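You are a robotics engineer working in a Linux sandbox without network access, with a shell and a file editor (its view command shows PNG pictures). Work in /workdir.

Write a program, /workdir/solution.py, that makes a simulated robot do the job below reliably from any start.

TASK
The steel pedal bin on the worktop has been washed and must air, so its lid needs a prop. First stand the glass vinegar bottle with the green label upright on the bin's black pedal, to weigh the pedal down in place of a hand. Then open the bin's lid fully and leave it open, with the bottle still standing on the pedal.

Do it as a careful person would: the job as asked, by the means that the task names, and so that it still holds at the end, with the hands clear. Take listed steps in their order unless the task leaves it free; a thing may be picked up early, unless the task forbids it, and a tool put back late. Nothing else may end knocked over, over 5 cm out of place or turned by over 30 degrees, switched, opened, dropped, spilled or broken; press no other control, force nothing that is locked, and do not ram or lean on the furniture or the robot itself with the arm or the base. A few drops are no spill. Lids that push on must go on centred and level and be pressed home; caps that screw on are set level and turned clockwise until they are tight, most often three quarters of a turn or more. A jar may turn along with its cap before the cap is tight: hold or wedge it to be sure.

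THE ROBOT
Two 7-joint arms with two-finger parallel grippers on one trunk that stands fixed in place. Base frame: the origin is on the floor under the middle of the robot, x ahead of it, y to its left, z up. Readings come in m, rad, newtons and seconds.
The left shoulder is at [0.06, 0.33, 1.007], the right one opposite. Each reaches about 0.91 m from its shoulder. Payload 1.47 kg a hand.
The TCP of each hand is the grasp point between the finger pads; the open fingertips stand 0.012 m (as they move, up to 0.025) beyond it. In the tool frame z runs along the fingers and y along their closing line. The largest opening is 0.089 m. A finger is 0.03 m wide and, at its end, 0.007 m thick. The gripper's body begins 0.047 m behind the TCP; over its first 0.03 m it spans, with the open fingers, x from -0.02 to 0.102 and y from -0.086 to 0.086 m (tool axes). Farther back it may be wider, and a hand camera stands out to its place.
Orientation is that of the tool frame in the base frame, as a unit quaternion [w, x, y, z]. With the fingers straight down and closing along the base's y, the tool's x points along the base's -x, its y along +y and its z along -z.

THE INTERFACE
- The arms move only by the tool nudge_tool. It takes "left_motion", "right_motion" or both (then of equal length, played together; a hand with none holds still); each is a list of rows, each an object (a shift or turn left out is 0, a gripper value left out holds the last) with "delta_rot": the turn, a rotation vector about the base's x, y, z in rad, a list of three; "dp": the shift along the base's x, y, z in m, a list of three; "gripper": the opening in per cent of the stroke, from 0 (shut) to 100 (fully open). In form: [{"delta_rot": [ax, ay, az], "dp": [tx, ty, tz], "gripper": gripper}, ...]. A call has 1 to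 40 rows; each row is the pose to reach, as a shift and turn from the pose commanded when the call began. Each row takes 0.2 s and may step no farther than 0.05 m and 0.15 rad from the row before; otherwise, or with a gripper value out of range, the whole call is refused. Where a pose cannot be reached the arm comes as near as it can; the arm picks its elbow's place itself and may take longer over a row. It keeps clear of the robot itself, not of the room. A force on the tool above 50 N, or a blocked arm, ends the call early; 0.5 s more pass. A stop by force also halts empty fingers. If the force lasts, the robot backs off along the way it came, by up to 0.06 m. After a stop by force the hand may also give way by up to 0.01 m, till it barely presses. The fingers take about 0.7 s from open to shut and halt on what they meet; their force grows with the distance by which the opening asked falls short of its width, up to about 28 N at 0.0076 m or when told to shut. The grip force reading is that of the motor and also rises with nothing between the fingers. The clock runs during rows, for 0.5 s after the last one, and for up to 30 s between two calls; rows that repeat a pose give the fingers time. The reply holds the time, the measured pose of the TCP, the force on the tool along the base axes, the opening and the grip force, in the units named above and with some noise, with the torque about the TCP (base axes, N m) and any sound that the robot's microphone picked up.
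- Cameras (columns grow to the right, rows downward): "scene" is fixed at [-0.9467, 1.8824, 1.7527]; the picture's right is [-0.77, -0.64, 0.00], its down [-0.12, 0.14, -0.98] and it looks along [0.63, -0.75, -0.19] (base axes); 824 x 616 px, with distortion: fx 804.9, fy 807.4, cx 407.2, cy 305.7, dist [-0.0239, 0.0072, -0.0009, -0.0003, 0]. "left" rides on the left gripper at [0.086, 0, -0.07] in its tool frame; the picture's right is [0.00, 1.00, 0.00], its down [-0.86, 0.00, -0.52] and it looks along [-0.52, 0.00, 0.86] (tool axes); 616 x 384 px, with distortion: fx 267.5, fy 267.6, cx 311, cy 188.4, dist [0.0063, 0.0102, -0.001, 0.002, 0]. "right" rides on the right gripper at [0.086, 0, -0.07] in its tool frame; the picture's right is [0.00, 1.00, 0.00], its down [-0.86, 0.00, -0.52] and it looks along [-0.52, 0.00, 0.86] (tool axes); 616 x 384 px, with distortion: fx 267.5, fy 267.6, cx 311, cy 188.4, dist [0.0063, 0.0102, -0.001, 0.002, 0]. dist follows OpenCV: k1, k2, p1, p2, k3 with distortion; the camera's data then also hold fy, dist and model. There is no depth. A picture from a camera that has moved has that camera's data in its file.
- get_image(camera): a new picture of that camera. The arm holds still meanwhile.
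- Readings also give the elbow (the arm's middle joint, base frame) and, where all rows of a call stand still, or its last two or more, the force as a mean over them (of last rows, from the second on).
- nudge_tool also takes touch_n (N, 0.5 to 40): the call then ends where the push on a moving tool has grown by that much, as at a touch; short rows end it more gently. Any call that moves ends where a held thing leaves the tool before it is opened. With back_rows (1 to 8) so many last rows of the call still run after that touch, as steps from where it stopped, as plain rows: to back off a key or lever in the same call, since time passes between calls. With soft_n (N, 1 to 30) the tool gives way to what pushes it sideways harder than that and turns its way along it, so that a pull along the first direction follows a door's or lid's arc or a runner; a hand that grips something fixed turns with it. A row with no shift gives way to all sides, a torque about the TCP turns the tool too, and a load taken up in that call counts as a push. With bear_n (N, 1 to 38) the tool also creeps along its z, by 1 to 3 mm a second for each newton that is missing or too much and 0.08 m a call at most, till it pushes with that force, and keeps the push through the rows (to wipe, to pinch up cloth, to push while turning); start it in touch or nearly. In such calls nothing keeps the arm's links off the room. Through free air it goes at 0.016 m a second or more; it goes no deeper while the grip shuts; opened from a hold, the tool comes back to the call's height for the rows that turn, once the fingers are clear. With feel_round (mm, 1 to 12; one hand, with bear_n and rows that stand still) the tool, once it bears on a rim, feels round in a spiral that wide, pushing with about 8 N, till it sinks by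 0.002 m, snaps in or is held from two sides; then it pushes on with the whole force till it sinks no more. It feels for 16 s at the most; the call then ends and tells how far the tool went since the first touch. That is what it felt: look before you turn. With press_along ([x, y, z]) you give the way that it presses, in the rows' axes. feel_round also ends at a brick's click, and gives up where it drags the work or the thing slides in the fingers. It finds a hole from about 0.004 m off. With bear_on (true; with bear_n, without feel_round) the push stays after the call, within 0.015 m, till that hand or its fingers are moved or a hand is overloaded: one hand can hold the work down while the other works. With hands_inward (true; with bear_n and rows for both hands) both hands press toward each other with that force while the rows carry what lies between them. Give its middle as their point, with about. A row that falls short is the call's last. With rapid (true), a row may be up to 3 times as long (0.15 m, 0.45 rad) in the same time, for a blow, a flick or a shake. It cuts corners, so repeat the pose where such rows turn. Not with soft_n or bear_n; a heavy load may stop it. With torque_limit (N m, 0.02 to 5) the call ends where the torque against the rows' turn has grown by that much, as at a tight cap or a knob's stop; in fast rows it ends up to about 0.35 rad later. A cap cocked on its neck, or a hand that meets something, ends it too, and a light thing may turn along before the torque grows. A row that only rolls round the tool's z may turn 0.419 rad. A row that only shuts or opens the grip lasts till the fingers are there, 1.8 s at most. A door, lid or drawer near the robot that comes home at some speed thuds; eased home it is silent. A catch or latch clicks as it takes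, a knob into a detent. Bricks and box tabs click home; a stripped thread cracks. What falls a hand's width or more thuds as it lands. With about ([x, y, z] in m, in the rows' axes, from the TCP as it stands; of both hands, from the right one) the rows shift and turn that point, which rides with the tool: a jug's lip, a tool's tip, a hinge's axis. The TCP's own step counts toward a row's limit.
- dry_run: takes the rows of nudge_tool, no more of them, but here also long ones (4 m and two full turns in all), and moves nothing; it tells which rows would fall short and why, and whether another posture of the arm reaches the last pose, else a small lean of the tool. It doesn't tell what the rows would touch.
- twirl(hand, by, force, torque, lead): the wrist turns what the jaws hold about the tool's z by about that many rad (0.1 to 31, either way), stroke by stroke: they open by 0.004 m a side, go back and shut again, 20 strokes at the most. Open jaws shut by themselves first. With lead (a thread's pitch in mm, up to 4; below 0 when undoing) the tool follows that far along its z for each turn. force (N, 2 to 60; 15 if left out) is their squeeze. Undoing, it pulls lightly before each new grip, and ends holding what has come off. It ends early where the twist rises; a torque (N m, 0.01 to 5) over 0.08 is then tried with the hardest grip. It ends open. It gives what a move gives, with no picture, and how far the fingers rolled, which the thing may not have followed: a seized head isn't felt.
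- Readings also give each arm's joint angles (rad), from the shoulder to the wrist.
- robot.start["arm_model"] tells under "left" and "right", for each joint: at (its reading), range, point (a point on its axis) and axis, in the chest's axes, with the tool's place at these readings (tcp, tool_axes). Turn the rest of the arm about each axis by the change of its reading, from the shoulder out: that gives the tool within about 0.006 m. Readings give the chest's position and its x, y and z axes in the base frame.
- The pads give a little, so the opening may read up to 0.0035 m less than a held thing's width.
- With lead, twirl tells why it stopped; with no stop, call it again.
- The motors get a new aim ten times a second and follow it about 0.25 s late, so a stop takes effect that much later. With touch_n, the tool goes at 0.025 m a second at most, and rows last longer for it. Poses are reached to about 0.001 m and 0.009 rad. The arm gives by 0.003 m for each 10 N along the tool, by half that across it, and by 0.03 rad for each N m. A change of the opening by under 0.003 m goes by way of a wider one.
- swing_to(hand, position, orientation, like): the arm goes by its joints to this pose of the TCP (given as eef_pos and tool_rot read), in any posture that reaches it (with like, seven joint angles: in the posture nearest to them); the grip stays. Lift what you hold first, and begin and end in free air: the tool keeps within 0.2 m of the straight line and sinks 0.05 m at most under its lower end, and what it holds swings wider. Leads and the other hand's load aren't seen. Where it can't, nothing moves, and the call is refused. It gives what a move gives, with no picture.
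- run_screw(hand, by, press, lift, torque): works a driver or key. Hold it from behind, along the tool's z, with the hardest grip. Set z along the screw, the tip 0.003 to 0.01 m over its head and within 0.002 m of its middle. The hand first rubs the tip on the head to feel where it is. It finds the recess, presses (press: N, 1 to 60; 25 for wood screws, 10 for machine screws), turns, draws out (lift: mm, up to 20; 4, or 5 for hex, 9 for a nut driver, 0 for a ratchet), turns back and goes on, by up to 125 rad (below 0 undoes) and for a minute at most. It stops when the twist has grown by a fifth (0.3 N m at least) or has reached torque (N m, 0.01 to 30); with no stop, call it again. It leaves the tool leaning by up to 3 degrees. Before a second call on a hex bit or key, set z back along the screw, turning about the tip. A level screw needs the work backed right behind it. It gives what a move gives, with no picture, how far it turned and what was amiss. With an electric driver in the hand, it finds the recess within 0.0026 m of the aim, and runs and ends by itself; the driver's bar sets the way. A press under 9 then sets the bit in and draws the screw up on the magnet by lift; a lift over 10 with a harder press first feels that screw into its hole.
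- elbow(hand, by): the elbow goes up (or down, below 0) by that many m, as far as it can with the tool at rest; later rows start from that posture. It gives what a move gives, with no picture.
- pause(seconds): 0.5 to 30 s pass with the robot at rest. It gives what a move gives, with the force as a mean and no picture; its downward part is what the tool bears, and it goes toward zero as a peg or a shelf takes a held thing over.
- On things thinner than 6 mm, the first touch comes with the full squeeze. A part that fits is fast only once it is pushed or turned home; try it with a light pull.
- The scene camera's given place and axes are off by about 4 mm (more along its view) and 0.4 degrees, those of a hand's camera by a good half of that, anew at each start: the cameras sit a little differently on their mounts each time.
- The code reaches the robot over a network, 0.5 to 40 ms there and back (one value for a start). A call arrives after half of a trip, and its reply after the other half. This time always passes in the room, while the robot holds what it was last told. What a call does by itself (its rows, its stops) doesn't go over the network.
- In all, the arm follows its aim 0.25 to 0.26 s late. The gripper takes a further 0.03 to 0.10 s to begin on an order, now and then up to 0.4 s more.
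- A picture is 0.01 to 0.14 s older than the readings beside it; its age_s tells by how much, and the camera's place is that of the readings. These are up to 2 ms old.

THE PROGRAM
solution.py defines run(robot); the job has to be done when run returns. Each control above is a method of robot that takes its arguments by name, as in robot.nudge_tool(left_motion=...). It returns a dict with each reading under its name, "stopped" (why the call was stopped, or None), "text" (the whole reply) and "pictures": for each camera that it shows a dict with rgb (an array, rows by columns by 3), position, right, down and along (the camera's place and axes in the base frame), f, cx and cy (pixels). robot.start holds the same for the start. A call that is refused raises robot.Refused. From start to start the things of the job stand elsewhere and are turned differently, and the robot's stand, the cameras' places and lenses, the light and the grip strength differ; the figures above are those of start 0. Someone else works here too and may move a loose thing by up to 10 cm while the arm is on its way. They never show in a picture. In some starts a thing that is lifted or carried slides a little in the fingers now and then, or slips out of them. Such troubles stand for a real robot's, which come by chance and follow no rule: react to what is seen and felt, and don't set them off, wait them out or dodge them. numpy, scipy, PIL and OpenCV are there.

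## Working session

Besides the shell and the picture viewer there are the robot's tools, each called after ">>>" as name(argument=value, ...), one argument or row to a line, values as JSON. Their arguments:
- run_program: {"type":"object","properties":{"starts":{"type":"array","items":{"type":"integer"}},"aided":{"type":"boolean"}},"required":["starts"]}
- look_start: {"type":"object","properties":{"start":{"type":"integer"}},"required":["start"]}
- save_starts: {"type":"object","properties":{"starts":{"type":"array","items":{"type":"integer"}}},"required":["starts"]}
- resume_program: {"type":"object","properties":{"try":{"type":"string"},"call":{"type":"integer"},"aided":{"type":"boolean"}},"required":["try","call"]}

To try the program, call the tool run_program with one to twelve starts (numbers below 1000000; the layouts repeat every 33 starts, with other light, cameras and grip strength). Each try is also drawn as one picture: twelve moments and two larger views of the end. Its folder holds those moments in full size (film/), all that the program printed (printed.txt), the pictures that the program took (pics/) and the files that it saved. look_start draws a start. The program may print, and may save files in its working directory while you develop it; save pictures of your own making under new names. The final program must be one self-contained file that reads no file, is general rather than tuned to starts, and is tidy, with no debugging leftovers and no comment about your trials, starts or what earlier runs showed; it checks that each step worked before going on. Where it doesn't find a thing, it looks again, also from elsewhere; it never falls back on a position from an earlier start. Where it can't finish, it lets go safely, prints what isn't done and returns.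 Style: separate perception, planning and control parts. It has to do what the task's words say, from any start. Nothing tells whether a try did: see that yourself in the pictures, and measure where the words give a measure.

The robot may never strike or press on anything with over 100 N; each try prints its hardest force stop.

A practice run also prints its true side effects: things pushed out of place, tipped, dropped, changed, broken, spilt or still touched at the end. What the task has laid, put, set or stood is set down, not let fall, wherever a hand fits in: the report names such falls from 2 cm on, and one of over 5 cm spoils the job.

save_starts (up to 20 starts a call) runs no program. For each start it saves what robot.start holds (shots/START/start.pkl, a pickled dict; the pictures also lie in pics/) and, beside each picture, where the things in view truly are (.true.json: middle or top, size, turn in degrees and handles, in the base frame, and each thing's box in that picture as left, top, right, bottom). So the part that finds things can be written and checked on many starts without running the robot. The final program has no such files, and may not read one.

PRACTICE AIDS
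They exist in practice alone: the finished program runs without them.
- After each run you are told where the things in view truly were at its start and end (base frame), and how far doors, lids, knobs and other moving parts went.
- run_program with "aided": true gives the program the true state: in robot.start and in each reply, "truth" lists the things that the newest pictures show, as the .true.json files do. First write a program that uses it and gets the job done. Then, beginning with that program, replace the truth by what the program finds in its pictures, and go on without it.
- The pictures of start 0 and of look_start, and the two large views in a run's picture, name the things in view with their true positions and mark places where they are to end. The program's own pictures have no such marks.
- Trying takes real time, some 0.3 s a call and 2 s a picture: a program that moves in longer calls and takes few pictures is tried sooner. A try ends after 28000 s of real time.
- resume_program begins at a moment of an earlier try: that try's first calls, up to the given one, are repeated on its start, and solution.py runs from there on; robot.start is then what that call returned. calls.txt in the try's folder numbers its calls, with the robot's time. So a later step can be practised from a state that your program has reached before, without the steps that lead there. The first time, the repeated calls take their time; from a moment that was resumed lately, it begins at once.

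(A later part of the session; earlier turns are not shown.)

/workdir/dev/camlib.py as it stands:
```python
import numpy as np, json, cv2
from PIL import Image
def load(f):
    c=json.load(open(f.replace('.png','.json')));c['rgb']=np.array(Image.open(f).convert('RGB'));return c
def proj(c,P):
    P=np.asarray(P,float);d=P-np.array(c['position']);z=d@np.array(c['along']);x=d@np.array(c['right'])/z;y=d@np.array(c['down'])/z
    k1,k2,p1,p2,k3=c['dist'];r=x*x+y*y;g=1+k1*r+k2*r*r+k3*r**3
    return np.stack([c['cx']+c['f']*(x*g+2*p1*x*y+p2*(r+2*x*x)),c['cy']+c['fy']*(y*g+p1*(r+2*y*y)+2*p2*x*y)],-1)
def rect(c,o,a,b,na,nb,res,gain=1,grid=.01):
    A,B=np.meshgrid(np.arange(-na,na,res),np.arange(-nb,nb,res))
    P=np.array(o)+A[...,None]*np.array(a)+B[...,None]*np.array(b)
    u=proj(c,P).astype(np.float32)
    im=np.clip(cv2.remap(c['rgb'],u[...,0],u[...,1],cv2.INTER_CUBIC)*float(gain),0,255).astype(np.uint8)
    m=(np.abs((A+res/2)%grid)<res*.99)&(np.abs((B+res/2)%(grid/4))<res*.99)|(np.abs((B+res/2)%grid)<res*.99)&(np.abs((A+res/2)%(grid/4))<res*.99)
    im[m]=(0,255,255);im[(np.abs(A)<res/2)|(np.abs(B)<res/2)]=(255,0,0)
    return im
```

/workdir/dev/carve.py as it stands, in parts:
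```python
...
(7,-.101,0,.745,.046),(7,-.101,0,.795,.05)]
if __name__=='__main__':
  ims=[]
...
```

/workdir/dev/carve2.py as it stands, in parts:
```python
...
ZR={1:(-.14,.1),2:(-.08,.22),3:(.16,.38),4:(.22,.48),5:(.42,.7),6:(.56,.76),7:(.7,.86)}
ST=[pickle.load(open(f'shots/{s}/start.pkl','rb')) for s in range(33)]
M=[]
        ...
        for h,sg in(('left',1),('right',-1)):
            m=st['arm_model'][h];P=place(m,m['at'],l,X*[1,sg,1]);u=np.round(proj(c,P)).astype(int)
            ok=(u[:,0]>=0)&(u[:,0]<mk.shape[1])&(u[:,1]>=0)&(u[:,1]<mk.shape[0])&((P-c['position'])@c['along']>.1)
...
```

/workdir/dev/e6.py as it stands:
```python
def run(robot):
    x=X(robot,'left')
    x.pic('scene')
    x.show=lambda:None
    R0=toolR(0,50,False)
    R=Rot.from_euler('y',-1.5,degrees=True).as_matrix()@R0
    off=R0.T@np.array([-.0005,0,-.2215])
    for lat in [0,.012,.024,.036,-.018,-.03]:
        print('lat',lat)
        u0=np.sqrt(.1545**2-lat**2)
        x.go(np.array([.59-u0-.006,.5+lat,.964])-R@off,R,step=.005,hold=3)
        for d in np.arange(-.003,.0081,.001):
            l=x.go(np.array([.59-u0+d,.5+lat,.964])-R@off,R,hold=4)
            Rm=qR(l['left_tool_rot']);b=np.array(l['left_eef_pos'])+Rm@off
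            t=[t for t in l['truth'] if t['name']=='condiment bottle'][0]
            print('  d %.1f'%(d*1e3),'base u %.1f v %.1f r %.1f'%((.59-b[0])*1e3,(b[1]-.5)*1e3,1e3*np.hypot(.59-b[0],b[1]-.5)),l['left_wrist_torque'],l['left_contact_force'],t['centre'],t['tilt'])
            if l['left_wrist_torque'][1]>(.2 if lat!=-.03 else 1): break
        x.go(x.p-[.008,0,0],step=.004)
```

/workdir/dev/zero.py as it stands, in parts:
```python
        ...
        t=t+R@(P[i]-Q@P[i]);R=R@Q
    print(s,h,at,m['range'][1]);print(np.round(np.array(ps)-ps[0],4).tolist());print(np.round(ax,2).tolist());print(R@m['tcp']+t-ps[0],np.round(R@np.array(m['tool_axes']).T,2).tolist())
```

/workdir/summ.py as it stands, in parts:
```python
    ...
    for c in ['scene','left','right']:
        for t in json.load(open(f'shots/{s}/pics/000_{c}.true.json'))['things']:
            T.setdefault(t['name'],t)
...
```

View /workdir/pics/s.png

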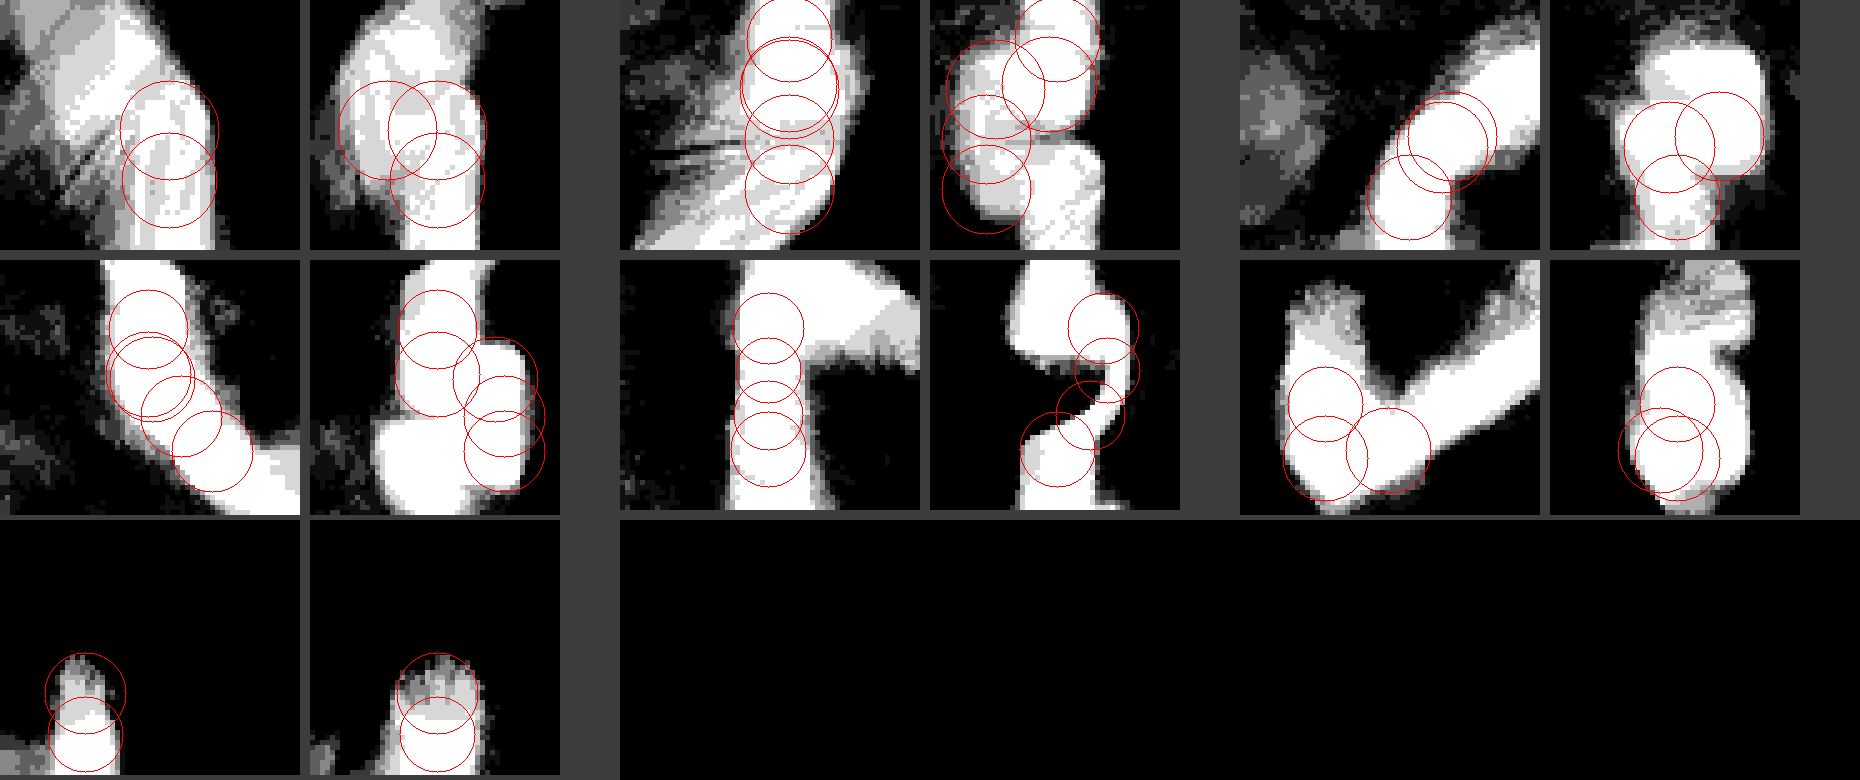

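```bash
cd /workdir; python3 - <<'E'
import sys;sys.path.insert(0,'dev')
from camlib import *
def tri(obs):
    A=np.zeros((3,3));b=np.zeros(3)
    for s,u,v in obs:
        c=load(f'shots/{s}/pics/000_scene.png');k=824/660
        d=np.array(c['along'])+np.array(c['right'])*(u*k-c['cx'])/c['f']+np.array(c['down'])*(v*k-c['cy'])/c['fy'];d/=np.linalg.norm(d)
        M=np.eye(3)-np.outer(d,d);A+=M;b+=M@c['position']
    return np.linalg.solve(A,b).round(3)
print('pole foot',tri([(4,233,242),(9,238,275),(0,500,431),(19,166,346),(28,417,478)]))
print('head',tri([(4,197,52),(9,218,75),(0,499,185),(19,106,126),(28,450,335)]))
c=load('shots/0/pics/000_scene.png')
def hit(u,v,ax,val):
    d=np.array(c['along'])+np.array(c['right'])*(u-c['cx'])/c['f']+np.array(c['down'])*(v-c['cy'])/c['fy']
    return (c['position']+d*(val-c['position'][ax])/d[ax]).round(3)
print('worktop corner right',hit(578,391,2,.914),'left',hit(243,548,2,.914),'cupboard corner',hit(226,293,0,.835))
E
```

```text
pole foot [-0.104 -0.013  0.74 ]
head [-0.077  0.026  1.546]
worktop corner right [ 0.367 -0.625  0.914] left [0.36  0.881 0.914] cupboard corner [0.835 0.538 1.371]
```

```bash
cd /workdir; cat > dev/p0_head.py <<'E'
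"""Stand the vinegar bottle on the pedal of the pedal bin, then open the bin's lid fully.

The pedal is hardly deeper than half the bottle and tilts outward as the lid rises, so the
bottle is carried by its cap and set down with its foot against the bin's wall, found by feel.
The lid is then raised by its tab with the shut fingers and eased on to its stop.

Parts: shared geometry, perception (pictures to poses), planning (poses to clear arm
motions) and control (motions, checks and recovery).
"""
from dataclasses import dataclass, replace
from itertools import product

import cv2
import numpy as np
from scipy.optimize import least_squares
from scipy.spatial.transform import Rotation

# ======================================================================================
# Shared geometry (m, rad). Places on the bin are given as (out, side, up): out from its
# axis toward the pedal, to the right as seen from the front, and up from the worktop.
# ======================================================================================

SIDES = ("left", "right")
UP = np.array([0.0, 0.0, 1.0])

WORKTOP_HEIGHT = 0.914  # standard height; the fit of the bin refines it
BIN_RADIUS = 0.1215
BIN_HEIGHT = 0.345
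LID_RADIUS = 0.125
LID_TOP = 0.385
HINGE = np.array([-0.125, 0.0, 0.349])
LID_OPEN = np.radians(94)
TAB_EDGE = 0.143
PEDAL_TOP = 0.044
PEDAL_EDGE = 0.175
PEDAL_HALF_WIDTH = 0.0475

BOTTLE_RADIUS = 0.033
BOTTLE_HEIGHT = 0.236
CAP_RADIUS = 0.0157
CAP_HEIGHT = 0.022
CAP_MIDDLE = BOTTLE_HEIGHT - CAP_HEIGHT / 2

STROKE = 0.089
FINGERTIP = np.array([[x, y, 0.0245] for x in (-0.014, 0.014) for y in (-0.006, 0.006)])


class Failure(Exception):
    """A step that could not be done."""


def unit(v):
    v = np.asarray(v, float)
    return v / np.maximum(np.linalg.norm(v, axis=-1, keepdims=True), 1e-12)


def heading(angle):
    angle = np.asarray(angle, float)
    return np.stack([np.cos(angle), np.sin(angle), np.zeros_like(angle)], -1)


def bearing(v):
    return float(np.arctan2(v[1], v[0]))


def wrap(angle):
    return (angle + np.pi) % (2 * np.pi) - np.pi


def turn(vector):
    return Rotation.from_rotvec(vector).as_matrix()


def turn_vector(matrix):
    return Rotation.from_matrix(matrix).as_rotvec()


@dataclass(frozen=True)
class Bin:
    """The bin's foot centre and the bearing of its pedal."""
    foot: np.ndarray
    front: float

    @property
    def axes(self):
        out = heading(self.front)
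        return np.column_stack([out, np.cross(UP, out), UP])

    def to_base(self, local):
        return self.foot + np.asarray(local, float) @ self.axes.T

    def to_local(self, points):
        return (np.asarray(points, float) - self.foot) @ self.axes


def on_lid(local, angle):
    """Where points given on the shut lid are when it stands open by this angle."""
    return HINGE + (np.asarray(local, float) - HINGE) @ turn([0, -angle, 0]).T


E
cat > dev/p2_planning.py <<'E'
# ======================================================================================
# Planning
# ======================================================================================

# Spheres round the links of the left arm, stretched upward, from its shoulder:
# link, x, y, z, radius. The right arm is its mirror image.
ARM_SPHERES = np.array([
    (0, 0, 0, -0.20, 0.062), (0, 0, 0, -0.12, 0.056),
    (1, 0, 0, -0.06, 0.056), (1, 0, 0, 0, 0.058), (1, 0, -0.06, 0, 0.058),
    (2, 0, -0.08, 0, 0.055), (2, 0, -0.08, 0.055, 0.055), (2, 0, -0.072, 0.11, 0.058),
    (2, 0, -0.01, 0.115, 0.058), (2, 0, 0, 0.17, 0.052),
    (3, 0, 0, 0.22, 0.052), (3, 0.045, -0.022, 0.285, 0.056), (3, 0.052, 0.05, 0.293, 0.054),
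    (4, 0.052, 0.07, 0.293, 0.052), (4, 0.015, 0.07, 0.335, 0.05), (4, -0.02, 0.062, 0.38, 0.052),
    (4, -0.025, 0, 0.385, 0.052), (4, -0.025, 0, 0.44, 0.048),
    (5, -0.025, 0, 0.49, 0.046), (5, -0.025, 0.045, 0.53, 0.04), (5, -0.025, 0.06, 0.585, 0.038),
    (5, -0.025, 0.05, 0.635, 0.046),
    (6, -0.025, -0.015, 0.635, 0.052), (6, -0.101, 0, 0.625, 0.052), (6, -0.101, 0, 0.69, 0.046)])

# Spheres round the hand in the tool frame: x, y, z, radius, share of the opening added to y.
HAND_SPHERES = np.array([
    (0, 0, -0.135, 0.046, 0), (0, 0.017, -0.092, 0.036, 0), (0, -0.017, -0.092, 0.036, 0),
    (0.086, 0, -0.072, 0.028, 0), (0.05, 0, -0.11, 0.02, 0),
    (0, 0.034, -0.062, 0.022, 0.35), (0, -0.034, -0.062, 0.022, -0.35),
    (0, 0.008, -0.028, 0.016, 0.5), (0, -0.008, -0.028, 0.016, -0.5),
    (0, 0.0, 0.004, 0.016, 0.5), (0, 0.0, 0.004, 0.016, -0.5)])

SPHERE_LINK = np.r_[ARM_SPHERES[:, 0], np.full(len(HAND_SPHERES), 7)].astype(int)
SPHERE_RADIUS = np.r_[ARM_SPHERES[:, 4], HAND_SPHERES[:, 3]]
IS_FINGER = np.arange(len(SPHERE_LINK)) >= len(SPHERE_LINK) - 4
IS_MOBILE = SPHERE_LINK >= 3
SPHERE_MARGIN = np.where(SPHERE_LINK == 7, 0.003, 0.025)
SELF_PAIRS = np.array([(i, j) for i, a in enumerate(SPHERE_LINK) for j, b in enumerate(SPHERE_LINK)
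                       if b - a >= 3]).T

MAST = np.array([(-0.10, 0, z, 0.04) for z in np.arange(0.85, 1.5, 0.05)] + [(-0.08, 0, 1.55, 0.11)])
STRAIGHT_ELBOW = 0.55

GRIP_HEIGHT = BOTTLE_HEIGHT - 0.018
APPROACH = 0.14
APPROACH_SLOPE = np.radians(55)
APPROACH_OPENING = 0.066
RELEASE_OPENING = 0.053
CARRY_LIFT = 0.018
HOVER_LIFT = 0.012
FOOT_LEAD = np.radians(2.5)  # the bottle leans so that its foot meets the wall first
BESIDE_PEDAL = np.array([0.161, 0.097, 0.0])
OVER_PEDAL = np.array([0.161, 0.018, PEDAL_TOP])
AT_WALL = np.array([0.1525, 0.018, PEDAL_TOP])

TAB_HOLD = np.array([0.130, 0.0, BIN_HEIGHT + 0.003])
LID_RELEASED = np.radians(62)  # past the angle at which the bottle outweighs the lid
LID_NEARLY_OPEN = np.radians(88)
LID_OVERTRAVEL = np.radians(98)


class Chain:
    """Kinematics of one arm, for many postures at once."""

    def __init__(self, side, start):
        model = start["arm_model"][side]
        chest, axes = np.array(start["chest position"]), np.array(start["chest axes"])
        self.point = chest + np.array(model["point"]) @ axes
        self.axis = unit(np.array(model["axis"]) @ axes)
        self.tcp = chest + np.array(model["tcp"]) @ axes
        self.tool = Rotation.from_matrix((np.array(model["tool_axes"]) @ axes).T).as_matrix()
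        self.at = np.array(model["at"])
        self.shoulder = self.point[1]
        self.low, self.high = np.array(model["range"]).T
        self.low[3] = STRAIGHT_ELBOW
        self.skew = np.cross(np.eye(3), self.axis[:, None, :])
        rot, shift = self.links(np.zeros((1, 7)))
        link = SPHERE_LINK[:len(ARM_SPHERES)]
        stretched = self.shoulder + ARM_SPHERES[:, 1:4] * [1, 1 if side == "left" else -1, 1]
        self.arm_centres = np.einsum("kji,kj->ki", rot[0, link], stretched - shift[0, link])

    def links(self, q):
        """Each link's turn and shift from where the model has it."""
        rot = np.tile(np.eye(3), (len(q), 8, 1, 1))
        shift = np.zeros((len(q), 8, 3))
        for i, (skew, point) in enumerate(zip(self.skew, self.point)):
            angle = (q[:, i] - self.at[i])[:, None, None]
            joint = np.eye(3) + np.sin(angle) * skew + (1 - np.cos(angle)) * (skew @ skew)
            rot[:, i + 1] = rot[:, i] @ joint
            shift[:, i + 1] = shift[:, i] + (rot[:, i] - rot[:, i + 1]) @ point
        return rot, shift

    def pose(self, q):
        """The tool's positions and orientations, and the Jacobians."""
        rot, shift = self.links(q)
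        position = rot[:, 7] @ self.tcp + shift[:, 7]
        axis = np.einsum("nkij,kj->nki", rot[:, :7], self.axis)
        point = np.einsum("nkij,kj->nki", rot[:, :7], self.point) + shift[:, :7]
        jacobian = np.concatenate([np.cross(axis, position[:, None] - point), axis], 2)
        return position, rot[:, 7] @ self.tool, jacobian.transpose(0, 2, 1)

    def spheres(self, q, opening):
        rot, shift = self.links(q)
        hand = HAND_SPHERES[:, :3] + np.outer(HAND_SPHERES[:, 4], [0, opening, 0])
        centres = np.vstack([self.arm_centres, self.tcp + hand @ self.tool.T])
        return np.einsum("nkij,kj->nki", rot[:, SPHERE_LINK], centres) + shift[:, SPHERE_LINK]

    def step(self, q, position, orientation, damping):
        """The least joint motion toward the poses, as the arm itself picks it, and the error left before it."""
        now, rot, jacobian = self.pose(q)
        gap = orientation @ rot.transpose(0, 2, 1)
        sine = 0.5 * (gap - gap.transpose(0, 2, 1))[:, [2, 0, 1], [1, 2, 0]]
        angle = np.arctan2(np.linalg.norm(sine, axis=1), (np.trace(gap, axis1=1, axis2=2) - 1) / 2)
        error = np.hstack([position - now, unit(sine) * angle[:, None]])
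        gram = jacobian @ jacobian.transpose(0, 2, 1) + damping ** 2 * np.eye(6)
        change = (jacobian.transpose(0, 2, 1) @ np.linalg.solve(gram, error[..., None]))[..., 0]
        change /= np.maximum(1, np.abs(change).max(1, keepdims=True) / 0.5)
        return q + change, np.linalg.norm(error * [1, 1, 1, 0.2, 0.2, 0.2], axis=1)


def cylinder_distance(points, centre, radius, bottom, top):
    """Signed distance to an upright cylinder."""
    radial = np.hypot(points[..., 0] - centre[0], points[..., 1] - centre[1]) - radius
    return corner_distance(radial, np.maximum(bottom - points[..., 2], points[..., 2] - top))


def corner_distance(a, b):
    """Signed distance to the overlap of two square-set regions, from the distance to each."""
    return np.hypot(np.maximum(a, 0), np.maximum(b, 0)) + np.minimum(np.maximum(a, b), 0)


@dataclass(frozen=True)
class Room:
    """What a moving arm has to keep clear of."""
    bin: Bin
    others: np.ndarray  # spheres of the mast and the other arm
    surveyed: bool  # whether the bin's front and the bottle's place are known
    bottle: np.ndarray | None = None  # foot of the bottle, if it stands in the way
    span: tuple = (-0.75, 0.75)  # the stretch beside the bin that is taken to be free of walls
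    lid: str = "shut"  # or "moving" or "open"

    def distance(self, points):
        local = self.bin.to_local(points)
        out, side, up = local[..., 0], local[..., 1], local[..., 2]
        if not self.surveyed:
            return np.minimum(up - BOTTLE_HEIGHT, cylinder_distance(local, (0, 0), TAB_EDGE + 0.02, 0, LID_TOP))
        parts = [up + 0.04,  # the robot's own platform
                 corner_distance(out - 0.24, up - 0.07),  # the worktop and low things on it
                 out + 0.21,  # tall things and cupboards at its back
                 side - self.span[0], self.span[1] - side,
                 cylinder_distance(local, (0, 0), LID_RADIUS, 0, LID_TOP if self.lid == "shut" else BIN_HEIGHT)]
        if self.lid == "shut":
            parts.append(cylinder_distance(local, (0.105, 0), 0.045, BIN_HEIGHT, BIN_HEIGHT + 0.012))
        if self.lid == "open":
            parts.append(cylinder_distance(local, (-0.2, 0), 0.16, 0, 0.63))
        if self.bottle is not None:
            parts.append(cylinder_distance(points - self.bottle, (0, 0), BOTTLE_RADIUS + 0.008, 0, 0.17))
            parts.append(cylinder_distance(points - self.bottle, (0, 0), CAP_RADIUS + 0.008, 0, BOTTLE_HEIGHT))
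        return np.minimum.reduce(parts)

    def clearance(self, chain, q, opening, fingers=True):
        """The room to spare, beyond the margins, in each posture: of the arm and of the hand."""
        centres = chain.spheres(q, opening)
        free = self.distance(centres) - SPHERE_RADIUS - SPHERE_MARGIN
        free[:, ~IS_MOBILE] = 1
        if not fingers:
            free[:, IS_FINGER] = 1
        square = (centres ** 2).sum(2)
        apart = square[..., None] + (self.others[:, :3] ** 2).sum(1) - 2 * centres @ self.others[:, :3].T
        apart = (np.sqrt(np.maximum(apart, 0)) - self.others[:, 3]).min(2) - SPHERE_RADIUS - 0.02
        i, j = SELF_PAIRS
        own = square[:, i] + square[:, j] - 2 * (centres @ centres.transpose(0, 2, 1))[:, i, j]
        own = (np.sqrt(np.maximum(own, 0)) - SPHERE_RADIUS[i] - SPHERE_RADIUS[j]).min(1) - 0.005
        arm = np.minimum.reduce([free[:, SPHERE_LINK < 7].min(1), apart[:, SPHERE_LINK >= 2].min(1), own])
        return arm, free[:, SPHERE_LINK == 7].min(1)


@dataclass(frozen=True)
class Option:
    """One way to do a step: its settings, the tool poses on the way and how much it is disliked."""
    settings: object
    poses: list
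    cost: float = 0.0


@dataclass(frozen=True)
class Plan:
    side: str
    settings: object
    posture: np.ndarray  # the joints at the first pose
    cost: float


def rank_options(side, chain, q_now, options, rooms, openings, fingers=True, seeds=10):
    """Follow every option from several first postures; return those that stay clear, best first.

    rooms and openings give, for each pose of an option, the obstacles and the fingers' opening.
    With no seeds, the options are followed from the present posture alone.
    """
    if not options:
        return []
    positions = np.array([[pose[0] for pose in option.poses] for option in options])
    orientations = np.array([[pose[1] for pose in option.poses] for option in options])
    which = np.repeat(np.arange(len(options)), seeds + 1)
    rng = np.random.default_rng(0)
    q = rng.uniform(chain.low, chain.high, (len(which), 7)) * [0.8, 0.6, 0.8, 0.8, 0.8, 0.8, 0.8]
    q[::seeds + 1] = q_now
    for _ in range(30):
        q, error = chain.step(q, positions[which, 0], orientations[which, 0], 0.03)
        if seeds:
            q[:, ::2] = wrap(q[:, ::2])
            q = np.clip(q, chain.low + 0.1, chain.high - 0.1)
    first, travel, strain = q, np.zeros(len(q)), np.zeros(len(q))
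    for t, (room, opening) in enumerate(zip(rooms, openings)):
        before = q
        for _ in range(3):
            q, error = chain.step(q, positions[which, t], orientations[which, t], 0.005)
        limit = np.minimum(q - chain.low, chain.high - q).min(1)
        jump = np.abs(q - before).max(1)
        arm, hand = room.clearance(chain, q, opening, fingers)
        strain = np.maximum(strain, 60 * np.maximum(0, 0.05 - arm) + 100 * np.maximum(0, 0.015 - hand)
                            + 8 * np.maximum(0, 0.3 - limit) + 4 * np.maximum(0, jump - 0.3))
        travel = travel + jump
        keep = (error < 0.002) & (limit > 0.04) & (jump < 0.7) & (arm > 0) & (hand > 0)
        which, q, first, travel, strain = which[keep], q[keep], first[keep], travel[keep], strain[keep]
        if not len(q):
            return []
    cost = (np.array([option.cost for option in options])[which] + strain + 0.15 * travel
            + 0.2 * np.linalg.norm(first - q_now, axis=1))
    return [Plan(side, options[which[k]].settings, first[k], cost[k]) for k in np.argsort(cost)[:12]]


def find_route(chain, q_from, q_to, room, opening):
    """Postures that lead from one posture to another in clear, straight joint moves, or None."""
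    def spare(q):
        arm, hand = room.clearance(chain, q.reshape(-1, 7), opening)
        return np.minimum(arm, hand).reshape(q.shape[:-1])

    share = np.linspace(0, 1, 25)[1:]
    at_ends = spare(np.array([q_from, q_to]))
    rng = np.random.default_rng(0)
    for spread, count in ((0, 1), (0.3, 150), (0.6, 300), (1.0, 400)):
        vias = q_from + np.array([[1 / 3], [2 / 3]]) * (q_to - q_from) + spread * (
            rng.normal(size=(count, 1, 7)) + 0.5 * rng.normal(size=(count, 2, 7)))
        vias = np.clip(vias, chain.low + 0.1, chain.high - 0.1) if spread else vias
        corners = np.concatenate([np.tile(q_from, (count, 1, 1)), vias, np.tile(q_to, (count, 1, 1))], 1)
        legs = np.diff(corners, axis=1)
        q = (corners[:, :-1, None] + share[:, None] * legs[:, :, None]).reshape(count, -1, 7)
        needed = np.minimum.reduce([np.full(q.shape[:2], 0.025)] + [
            end - 0.002 + 0.04 * np.abs(q - posture).max(2) for end, posture in zip(at_ends, (q_from, q_to))])
        clear = (spare(q) > needed).all(1)
        if clear.any():
            best = np.argmin(np.where(clear, np.linalg.norm(legs, axis=2).sum(1), np.inf))
            return list(corners[best, 1:]) if spread else [q_to]
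    return None


def tool_orientation(yaw, pitch):
    """Fingers pointing along yaw and down by pitch, closing level, with the camera below them."""
    along = np.cos(pitch) * heading(yaw) - np.sin(pitch) * UP
    across = np.cross(UP, heading(yaw))
    return np.column_stack([np.cross(across, along), across, along])


def blend(a, b, count):
    """Evenly spaced poses that lead on from pose a to pose b."""
    spin = turn_vector(b[1] @ a[1].T)
    return [(a[0] + s * (b[0] - a[0]), turn(s * spin) @ a[1]) for s in np.linspace(0, 1, count + 1)[1:]]


def look_options(mount, target, centre, azimuth, spread, distances, heights):
    """Tool poses that aim the hand's camera at target from round about centre."""
    offset, axis = mount
    options = []
    for swing, distance, height in product(np.linspace(-spread, spread, 5), distances, heights):
        eye = centre + distance * heading(azimuth + swing) + height * UP
        sight = unit(target - eye)
        orientation = tool_orientation(bearing(sight), np.arctan2(-axis[0], axis[2]) - np.arcsin(sight[2]))
        cost = 1.5 * abs(swing) + 8 * abs(distance - distances[0]) + 6 * abs(height - heights[0])
        pose = (eye - orientation @ offset, orientation)
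        options.append(Option(pose, [pose], cost))
    return options


@dataclass(frozen=True)
class Carry:
    """How the bottle is taken by its cap and where it is brought."""
    pitch: float
    pick_yaw: float
    swivel: float  # about the vertical, on the way
    flank: int  # from which side the pedal is reached
    to_pedal: bool  # else the bottle is set down beside the pedal, to be taken anew

    def grasp(self, foot, back=0.0):
        """The tool's pose on the cap of a standing bottle, or this far back along the approach."""
        retreat = np.sin(APPROACH_SLOPE) * UP - np.cos(APPROACH_SLOPE) * heading(self.pick_yaw)
        return foot + GRIP_HEIGHT * UP + back * retreat, tool_orientation(self.pick_yaw, self.pitch)

    def spot(self, bin_, local):
        return bin_.to_base(local * [1, self.flank, 1])

    def across_worktop(self, bin_, foot, count=12):
        """Poses that carry the lifted bottle round the bin to the side of the pedal."""
        start = bin_.to_local(foot)[:2]
        goal = BESIDE_PEDAL[:2] * [1, self.flank]
        poses = []
        for s in np.linspace(0, 1, count + 1)[1:]:
            point = start + s * (goal - start)
            least = min(0.178, np.linalg.norm(start) + 0.1 * s)
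            point = unit(point) * max(np.linalg.norm(point), least)
            poses.append((bin_.to_base([*point, CARRY_LIFT + GRIP_HEIGHT]),
                          tool_orientation(self.pick_yaw + s * self.swivel, self.pitch)))
        return poses

    def holding(self, bin_, local, lift, lean=0.0, hang=GRIP_HEIGHT):
        """The tool's pose with the bottle's foot over this place; hang is the foot's depth below the tool."""
        tilt = turn(lean * bin_.axes[:, 1])
        foot = self.spot(bin_, local) + (lift + BOTTLE_RADIUS * np.sin(lean)) * UP
        return foot + hang * tilt @ UP, tilt @ tool_orientation(self.pick_yaw + self.swivel, self.pitch)

    def leaving(self, position, back):
        """The pose this far back from a released bottle."""
        return replace(self, pick_yaw=self.pick_yaw + self.swivel).grasp(position - GRIP_HEIGHT * UP, back)

    def poses(self, bin_, foot):
        poses = [self.grasp(foot, back) for back in np.linspace(APPROACH, 0, 4)]
        poses += self.across_worktop(bin_, foot)
        if self.to_pedal:
            poses += [self.holding(bin_, BESIDE_PEDAL, PEDAL_TOP + HOVER_LIFT, FOOT_LEAD),
                      self.holding(bin_, OVER_PEDAL, HOVER_LIFT, FOOT_LEAD), self.holding(bin_, AT_WALL, 0.004)]
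        else:
            poses += [self.holding(bin_, BESIDE_PEDAL, 0)] * 3
        return poses + [self.leaving(poses[-1][0], back) for back in (APPROACH / 4, APPROACH / 2, APPROACH * 0.75)]


CARRY_OPENINGS = [APPROACH_OPENING] * 4 + [2 * CAP_RADIUS] * 14 + [RELEASE_OPENING] * 4


def carry_options(bin_, foot, shoulder, to_pedal):
    flank = 1 if bin_.to_local(foot)[1] >= 0 else -1
    options = []
    for pitch, swing, skew in product((50, 40, 58, 30), range(-75, 76, 15), (0, -15, 15, -30, 30, -45, 45)):
        pick_yaw = bearing(foot - shoulder) + np.radians(swing)
        swivel = wrap(bin_.front + np.pi + np.radians(skew) - pick_yaw)
        carry = Carry(np.radians(pitch), pick_yaw, swivel, flank, to_pedal)
        cost = abs(pitch - 48) / 30 + (abs(skew) / 30) ** 2 * to_pedal + 0.2 * abs(swivel)
        options.append(Option(carry, carry.poses(bin_, foot), cost))
    return options


@dataclass(frozen=True)
class Opening:
    """How the shut fingers raise the lid by its tab and then push it on from inside."""
    skew: float
    first_pitch: float
    last_pitch: float
    lever: float  # from the hinge to where the lid is pushed

    def touching(self, bin_, point, angle, turned=1.0):
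        """The tool's pose with the fingertips on this point of the lid's underside."""
        pitch = self.first_pitch + turned * (self.last_pitch - self.first_pitch)
        orientation = tool_orientation(bin_.front + np.pi + self.skew, pitch)
        normal = bin_.axes @ turn([0, -angle, 0]) @ UP
        tips = FINGERTIP @ orientation.T
        edge = tips[:2].mean(0)
        return bin_.to_base(on_lid(point, angle)) - edge - ((tips - edge) @ normal).max() * normal, orientation

    def under_tab(self, bin_, back=0.0):
        position, orientation = self.touching(bin_, TAB_HOLD, 0, 0)
        return position + bin_.axes @ [back, 0, 0.2 * back - 0.016], orientation

    def raising(self, bin_, first, last, count):
        return [self.touching(bin_, TAB_HOLD, angle, angle / LID_RELEASED) for angle in np.linspace(first, last, count)]

    def pushing(self, bin_, first, last, count):
        point = [HINGE[0] + self.lever, 0, BIN_HEIGHT]
        return [self.touching(bin_, point, angle) for angle in np.linspace(first, last, count)]

    def withdrawn(self, bin_):
        position, orientation = self.pushing(bin_, LID_OPEN, LID_OPEN, 1)[0]
        return position + 0.2 * heading(bin_.front + self.skew) + 0.02 * UP, orientation

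    def poses(self, bin_, from_shut):
        poses = self.pushing(bin_, LID_RELEASED - 0.05, LID_OVERTRAVEL, 5)
        poses += blend(poses[-1], self.withdrawn(bin_), 5)
        if not from_shut:
            return blend(poses[-1], poses[0], 3) + poses
        return [self.under_tab(bin_, 0.08), self.under_tab(bin_, 0.04), self.under_tab(bin_)] + self.raising(
            bin_, 0, LID_RELEASED, 10) + poses


def opening_options(bin_, from_shut):
    options = []
    for skew, first, last, lever in product((0, -15, 15, -30, 30), (25, 15, 38), (10, -5, -18), (0.2, 0.17)):
        opening = Opening(*np.radians([skew, first, last]), lever)
        cost = (abs(skew) / 30) ** 2 + abs(first - 25) / 30 + abs(last - 10) / 50 + 10 * (0.2 - lever)
        options.append(Option(opening, opening.poses(bin_, from_shut), cost))
    return options


E
cat > dev/plantest.py <<'E'
import sys,pickle,json,time
exec(open('dev/p0_head.py').read()+open('dev/p2_planning.py').read())
np.set_printoptions(precision=2,suppress=True,linewidth=200)
def truth(s):
    T={}
    for c in ['scene','left','right']:
        for t in json.load(open(f'shots/{s}/pics/000_{c}.true.json'))['things']: T.setdefault(t['name'],t)
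    p=T['pedal'];f=unit((np.array(p['centre'])-p['pivot'])*[1,1,0]);a=round(bearing(f)/(np.pi/4))*np.pi/4
    return Bin(np.array(p['pivot'])*[1,1,0]+.095*heading(a)+[0,0,.914],a),np.array(T['condiment bottle']['centre'][:2]+[.914])
if __name__=='__main__':
  for s in map(int,sys.argv[1:]):
    st=pickle.load(open(f'shots/{s}/start.pkl','rb'));B,foot=truth(s)
    ch={h:Chain(h,st) for h in SIDES};t0=time.time();out=[];out2=[]
    for h,o in(SIDES,SIDES[::-1]):
        q=ch[h].at;oth=np.vstack([MAST,np.c_[ch[o].spheres(ch[o].at[None],STROKE)[0],SPHERE_RADIUS]])
        room=Room(B,oth,True,None,(-.75,.85))
        out+=rank_options(h,ch[h],q,carry_options(B,foot,ch[h].shoulder,True),[room]*22,CARRY_OPENINGS)[:1]
        r2=replace(room,bottle=B.to_base(AT_WALL),lid='moving')
        out2+=rank_options(h,ch[h],q,opening_options(B,True),[r2]*23,[0]*23,False)[:1]
    print(s,'%.1fs'%(time.time()-t0),B.to_local(foot))
    for p in out: c=p.settings;print('   carry',p.side,'%.2f'%p.cost,np.degrees([c.pitch,c.pick_yaw,c.swivel,wrap(c.pick_yaw+c.swivel-B.front-np.pi)]).round(),p.posture)
    for p in out2: c=p.settings;print('   lid  ',p.side,'%.2f'%p.cost,np.degrees([c.skew,c.first_pitch,c.last_pitch]),c.lever,p.posture)
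E
export OMP_NUM_THREADS=1; (python3 dev/plantest.py $(seq 0 16) > /tmp/a.txt 2>&1 &  python3 dev/plantest.py $(seq 17 32) > /tmp/b.txt 2>&1; wait); cat /tmp/a.txt /tmp/b.txt | sed 's/\[[^[]*\]$//' | paste -sd' ' | sed 's/ \([0-9]* [0-9.]*s\) /\n\1/g; s/  */ /g'
```

```text
0 9.8s carry left 1.30 [50. -2. 2. 0.] lid left 1.54 [ 0. 25. 10.] 0.2 
1 7.6s carry right 2.07 [ 40. -59. 59. -0.] lid right 0.56 [ 0. 25. 10.] 0.2 
2 8.4s carry right 2.09 [ 50. -127. 37. 0.] lid right 1.12 [ 0. 25. 10.] 0.2 
3 7.7s carry left 1.99 [40. 21. 24. 0.] lid left 0.65 [ 0. 25. 10.] 0.2 
4 8.3s carry left 1.63 [50. 22. 23. 0.] lid left 0.60 [ 0. 25. 10.] 0.2 
5 7.9s carry left 2.06 [40. 16. 29. 0.] lid left 0.65 [ 0. 25. 10.] 0.2 
6 7.9s carry left 1.89 [50. 44. 46. 0.] lid left 0.56 [ 0. 25. 10.] 0.2 
7 8.3s carry right 1.73 [50. 11. 34. 0.] lid left 0.90 [-15. 25. 10.] 0.2 
8 7.4s carry left 1.67 [50. 15. 30. 0.] lid left 0.59 [ 0. 25. 10.] 0.2 
9 7.3s carry left 1.50 [50. 41. 4. 0.] lid left 0.67 [ 0. 25. 10.] 0.2 
10 8.5s carry right 1.47 [ 50. -66. 21. 0.] lid right 0.76 [ 0. 25. 10.] 0.2 
11 8.6s carry left 2.08 [ 50. 113. -23. 0.] lid left 1.10 [-15. 25. 10.] 0.2 
12 8.2s carry right 1.51 [ 50. -27. 27. 0.] lid right 0.97 [-15. 25. 10.] 0.2 
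13 8.4s carry right 1.39 [ 50. -47. 2. 0.] lid right 0.72 [ 0. 25. 10.] 0.2 
14 6.7s carry left 1.92 [50. -3. 48. 0.] lid left 0.59 [ 0. 25. 10.] 0.2 
15 7.7s carry left 1.64 [50. 28. 17. 0.] lid left 0.65 [ 0. 25. 10.] 0.2 
16 8.1s carry right 1.39 [ 50. -40. -5. 0.] lid right 0.67 [ 0. 25. 10.] 0.2 
17 9.7s carry left 1.55 [ 50. 57. -12. 0.] lid left 0.63 [ 0. 25. 10.] 0.2 
18 7.2s carry left 2.05 [40. 23. 22. 0.] lid left 0.65 [ 0. 25. 10.] 0.2 
19 8.3s carry left 1.62 [50. 54. -9. 0.] lid left 0.59 [ 0. 25. 10.] 0.2 
20 8.2s carry left 1.78 [50. 31. 14. 0.] lid left 0.67 [ 0. 25. 10.] 0.2 
21 8.0s carry left 2.06 [40. 21. 24. 0.] lid left 0.65 [ 0. 25. 10.] 0.2 
22 8.2s carry left 2.11 [ 50. 76. -31. 0.] lid left 1.30 [ 0. 25. 10.] 0.2 
23 7.9s carry left 2.34 [58. 5. 10. 15.] lid left 1.40 [ 0. 25. 10.] 0.2 
24 8.3s carry left 1.50 [50. 72. 18. 0.] lid left 1.07 [15. 25. 10.] 0.2 
25 7.9s carry right 1.75 [50. 15. 30. 0.] lid left 0.86 [-15. 25. 10.] 0.2 
26 9.3s carry right 1.53 [ 50. -69. 24. 0.] lid right 0.72 [ 0. 25. 10.] 0.2 
27 6.9s carry right 1.38 [ 50. -45. -0. -0.] lid right 0.68 [ 0. 25. 10.] 0.2 
28 7.6s carry left 1.62 [50. 78. 12. 0.] lid left 1.09 [15. 25. 10.] 0.2 
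29 7.4s carry left 1.57 [50. 23. 22. 0.] lid left 0.65 [ 0. 25. 10.] 0.2 
30 7.9s carry right 1.78 [50. 13. 32. 0.] lid left 0.90 [-15. 25. 10.] 0.2 
31 9.0s carry left 1.69 [50. 4. 11. 15.] lid left 1.58 [15. 38. 10.] 0.17 
32 8.7s carry right 1.37 [ 50. -48. 3. -0.] lid right 0.76 [ 0. 25. 10.] 0.2 
```

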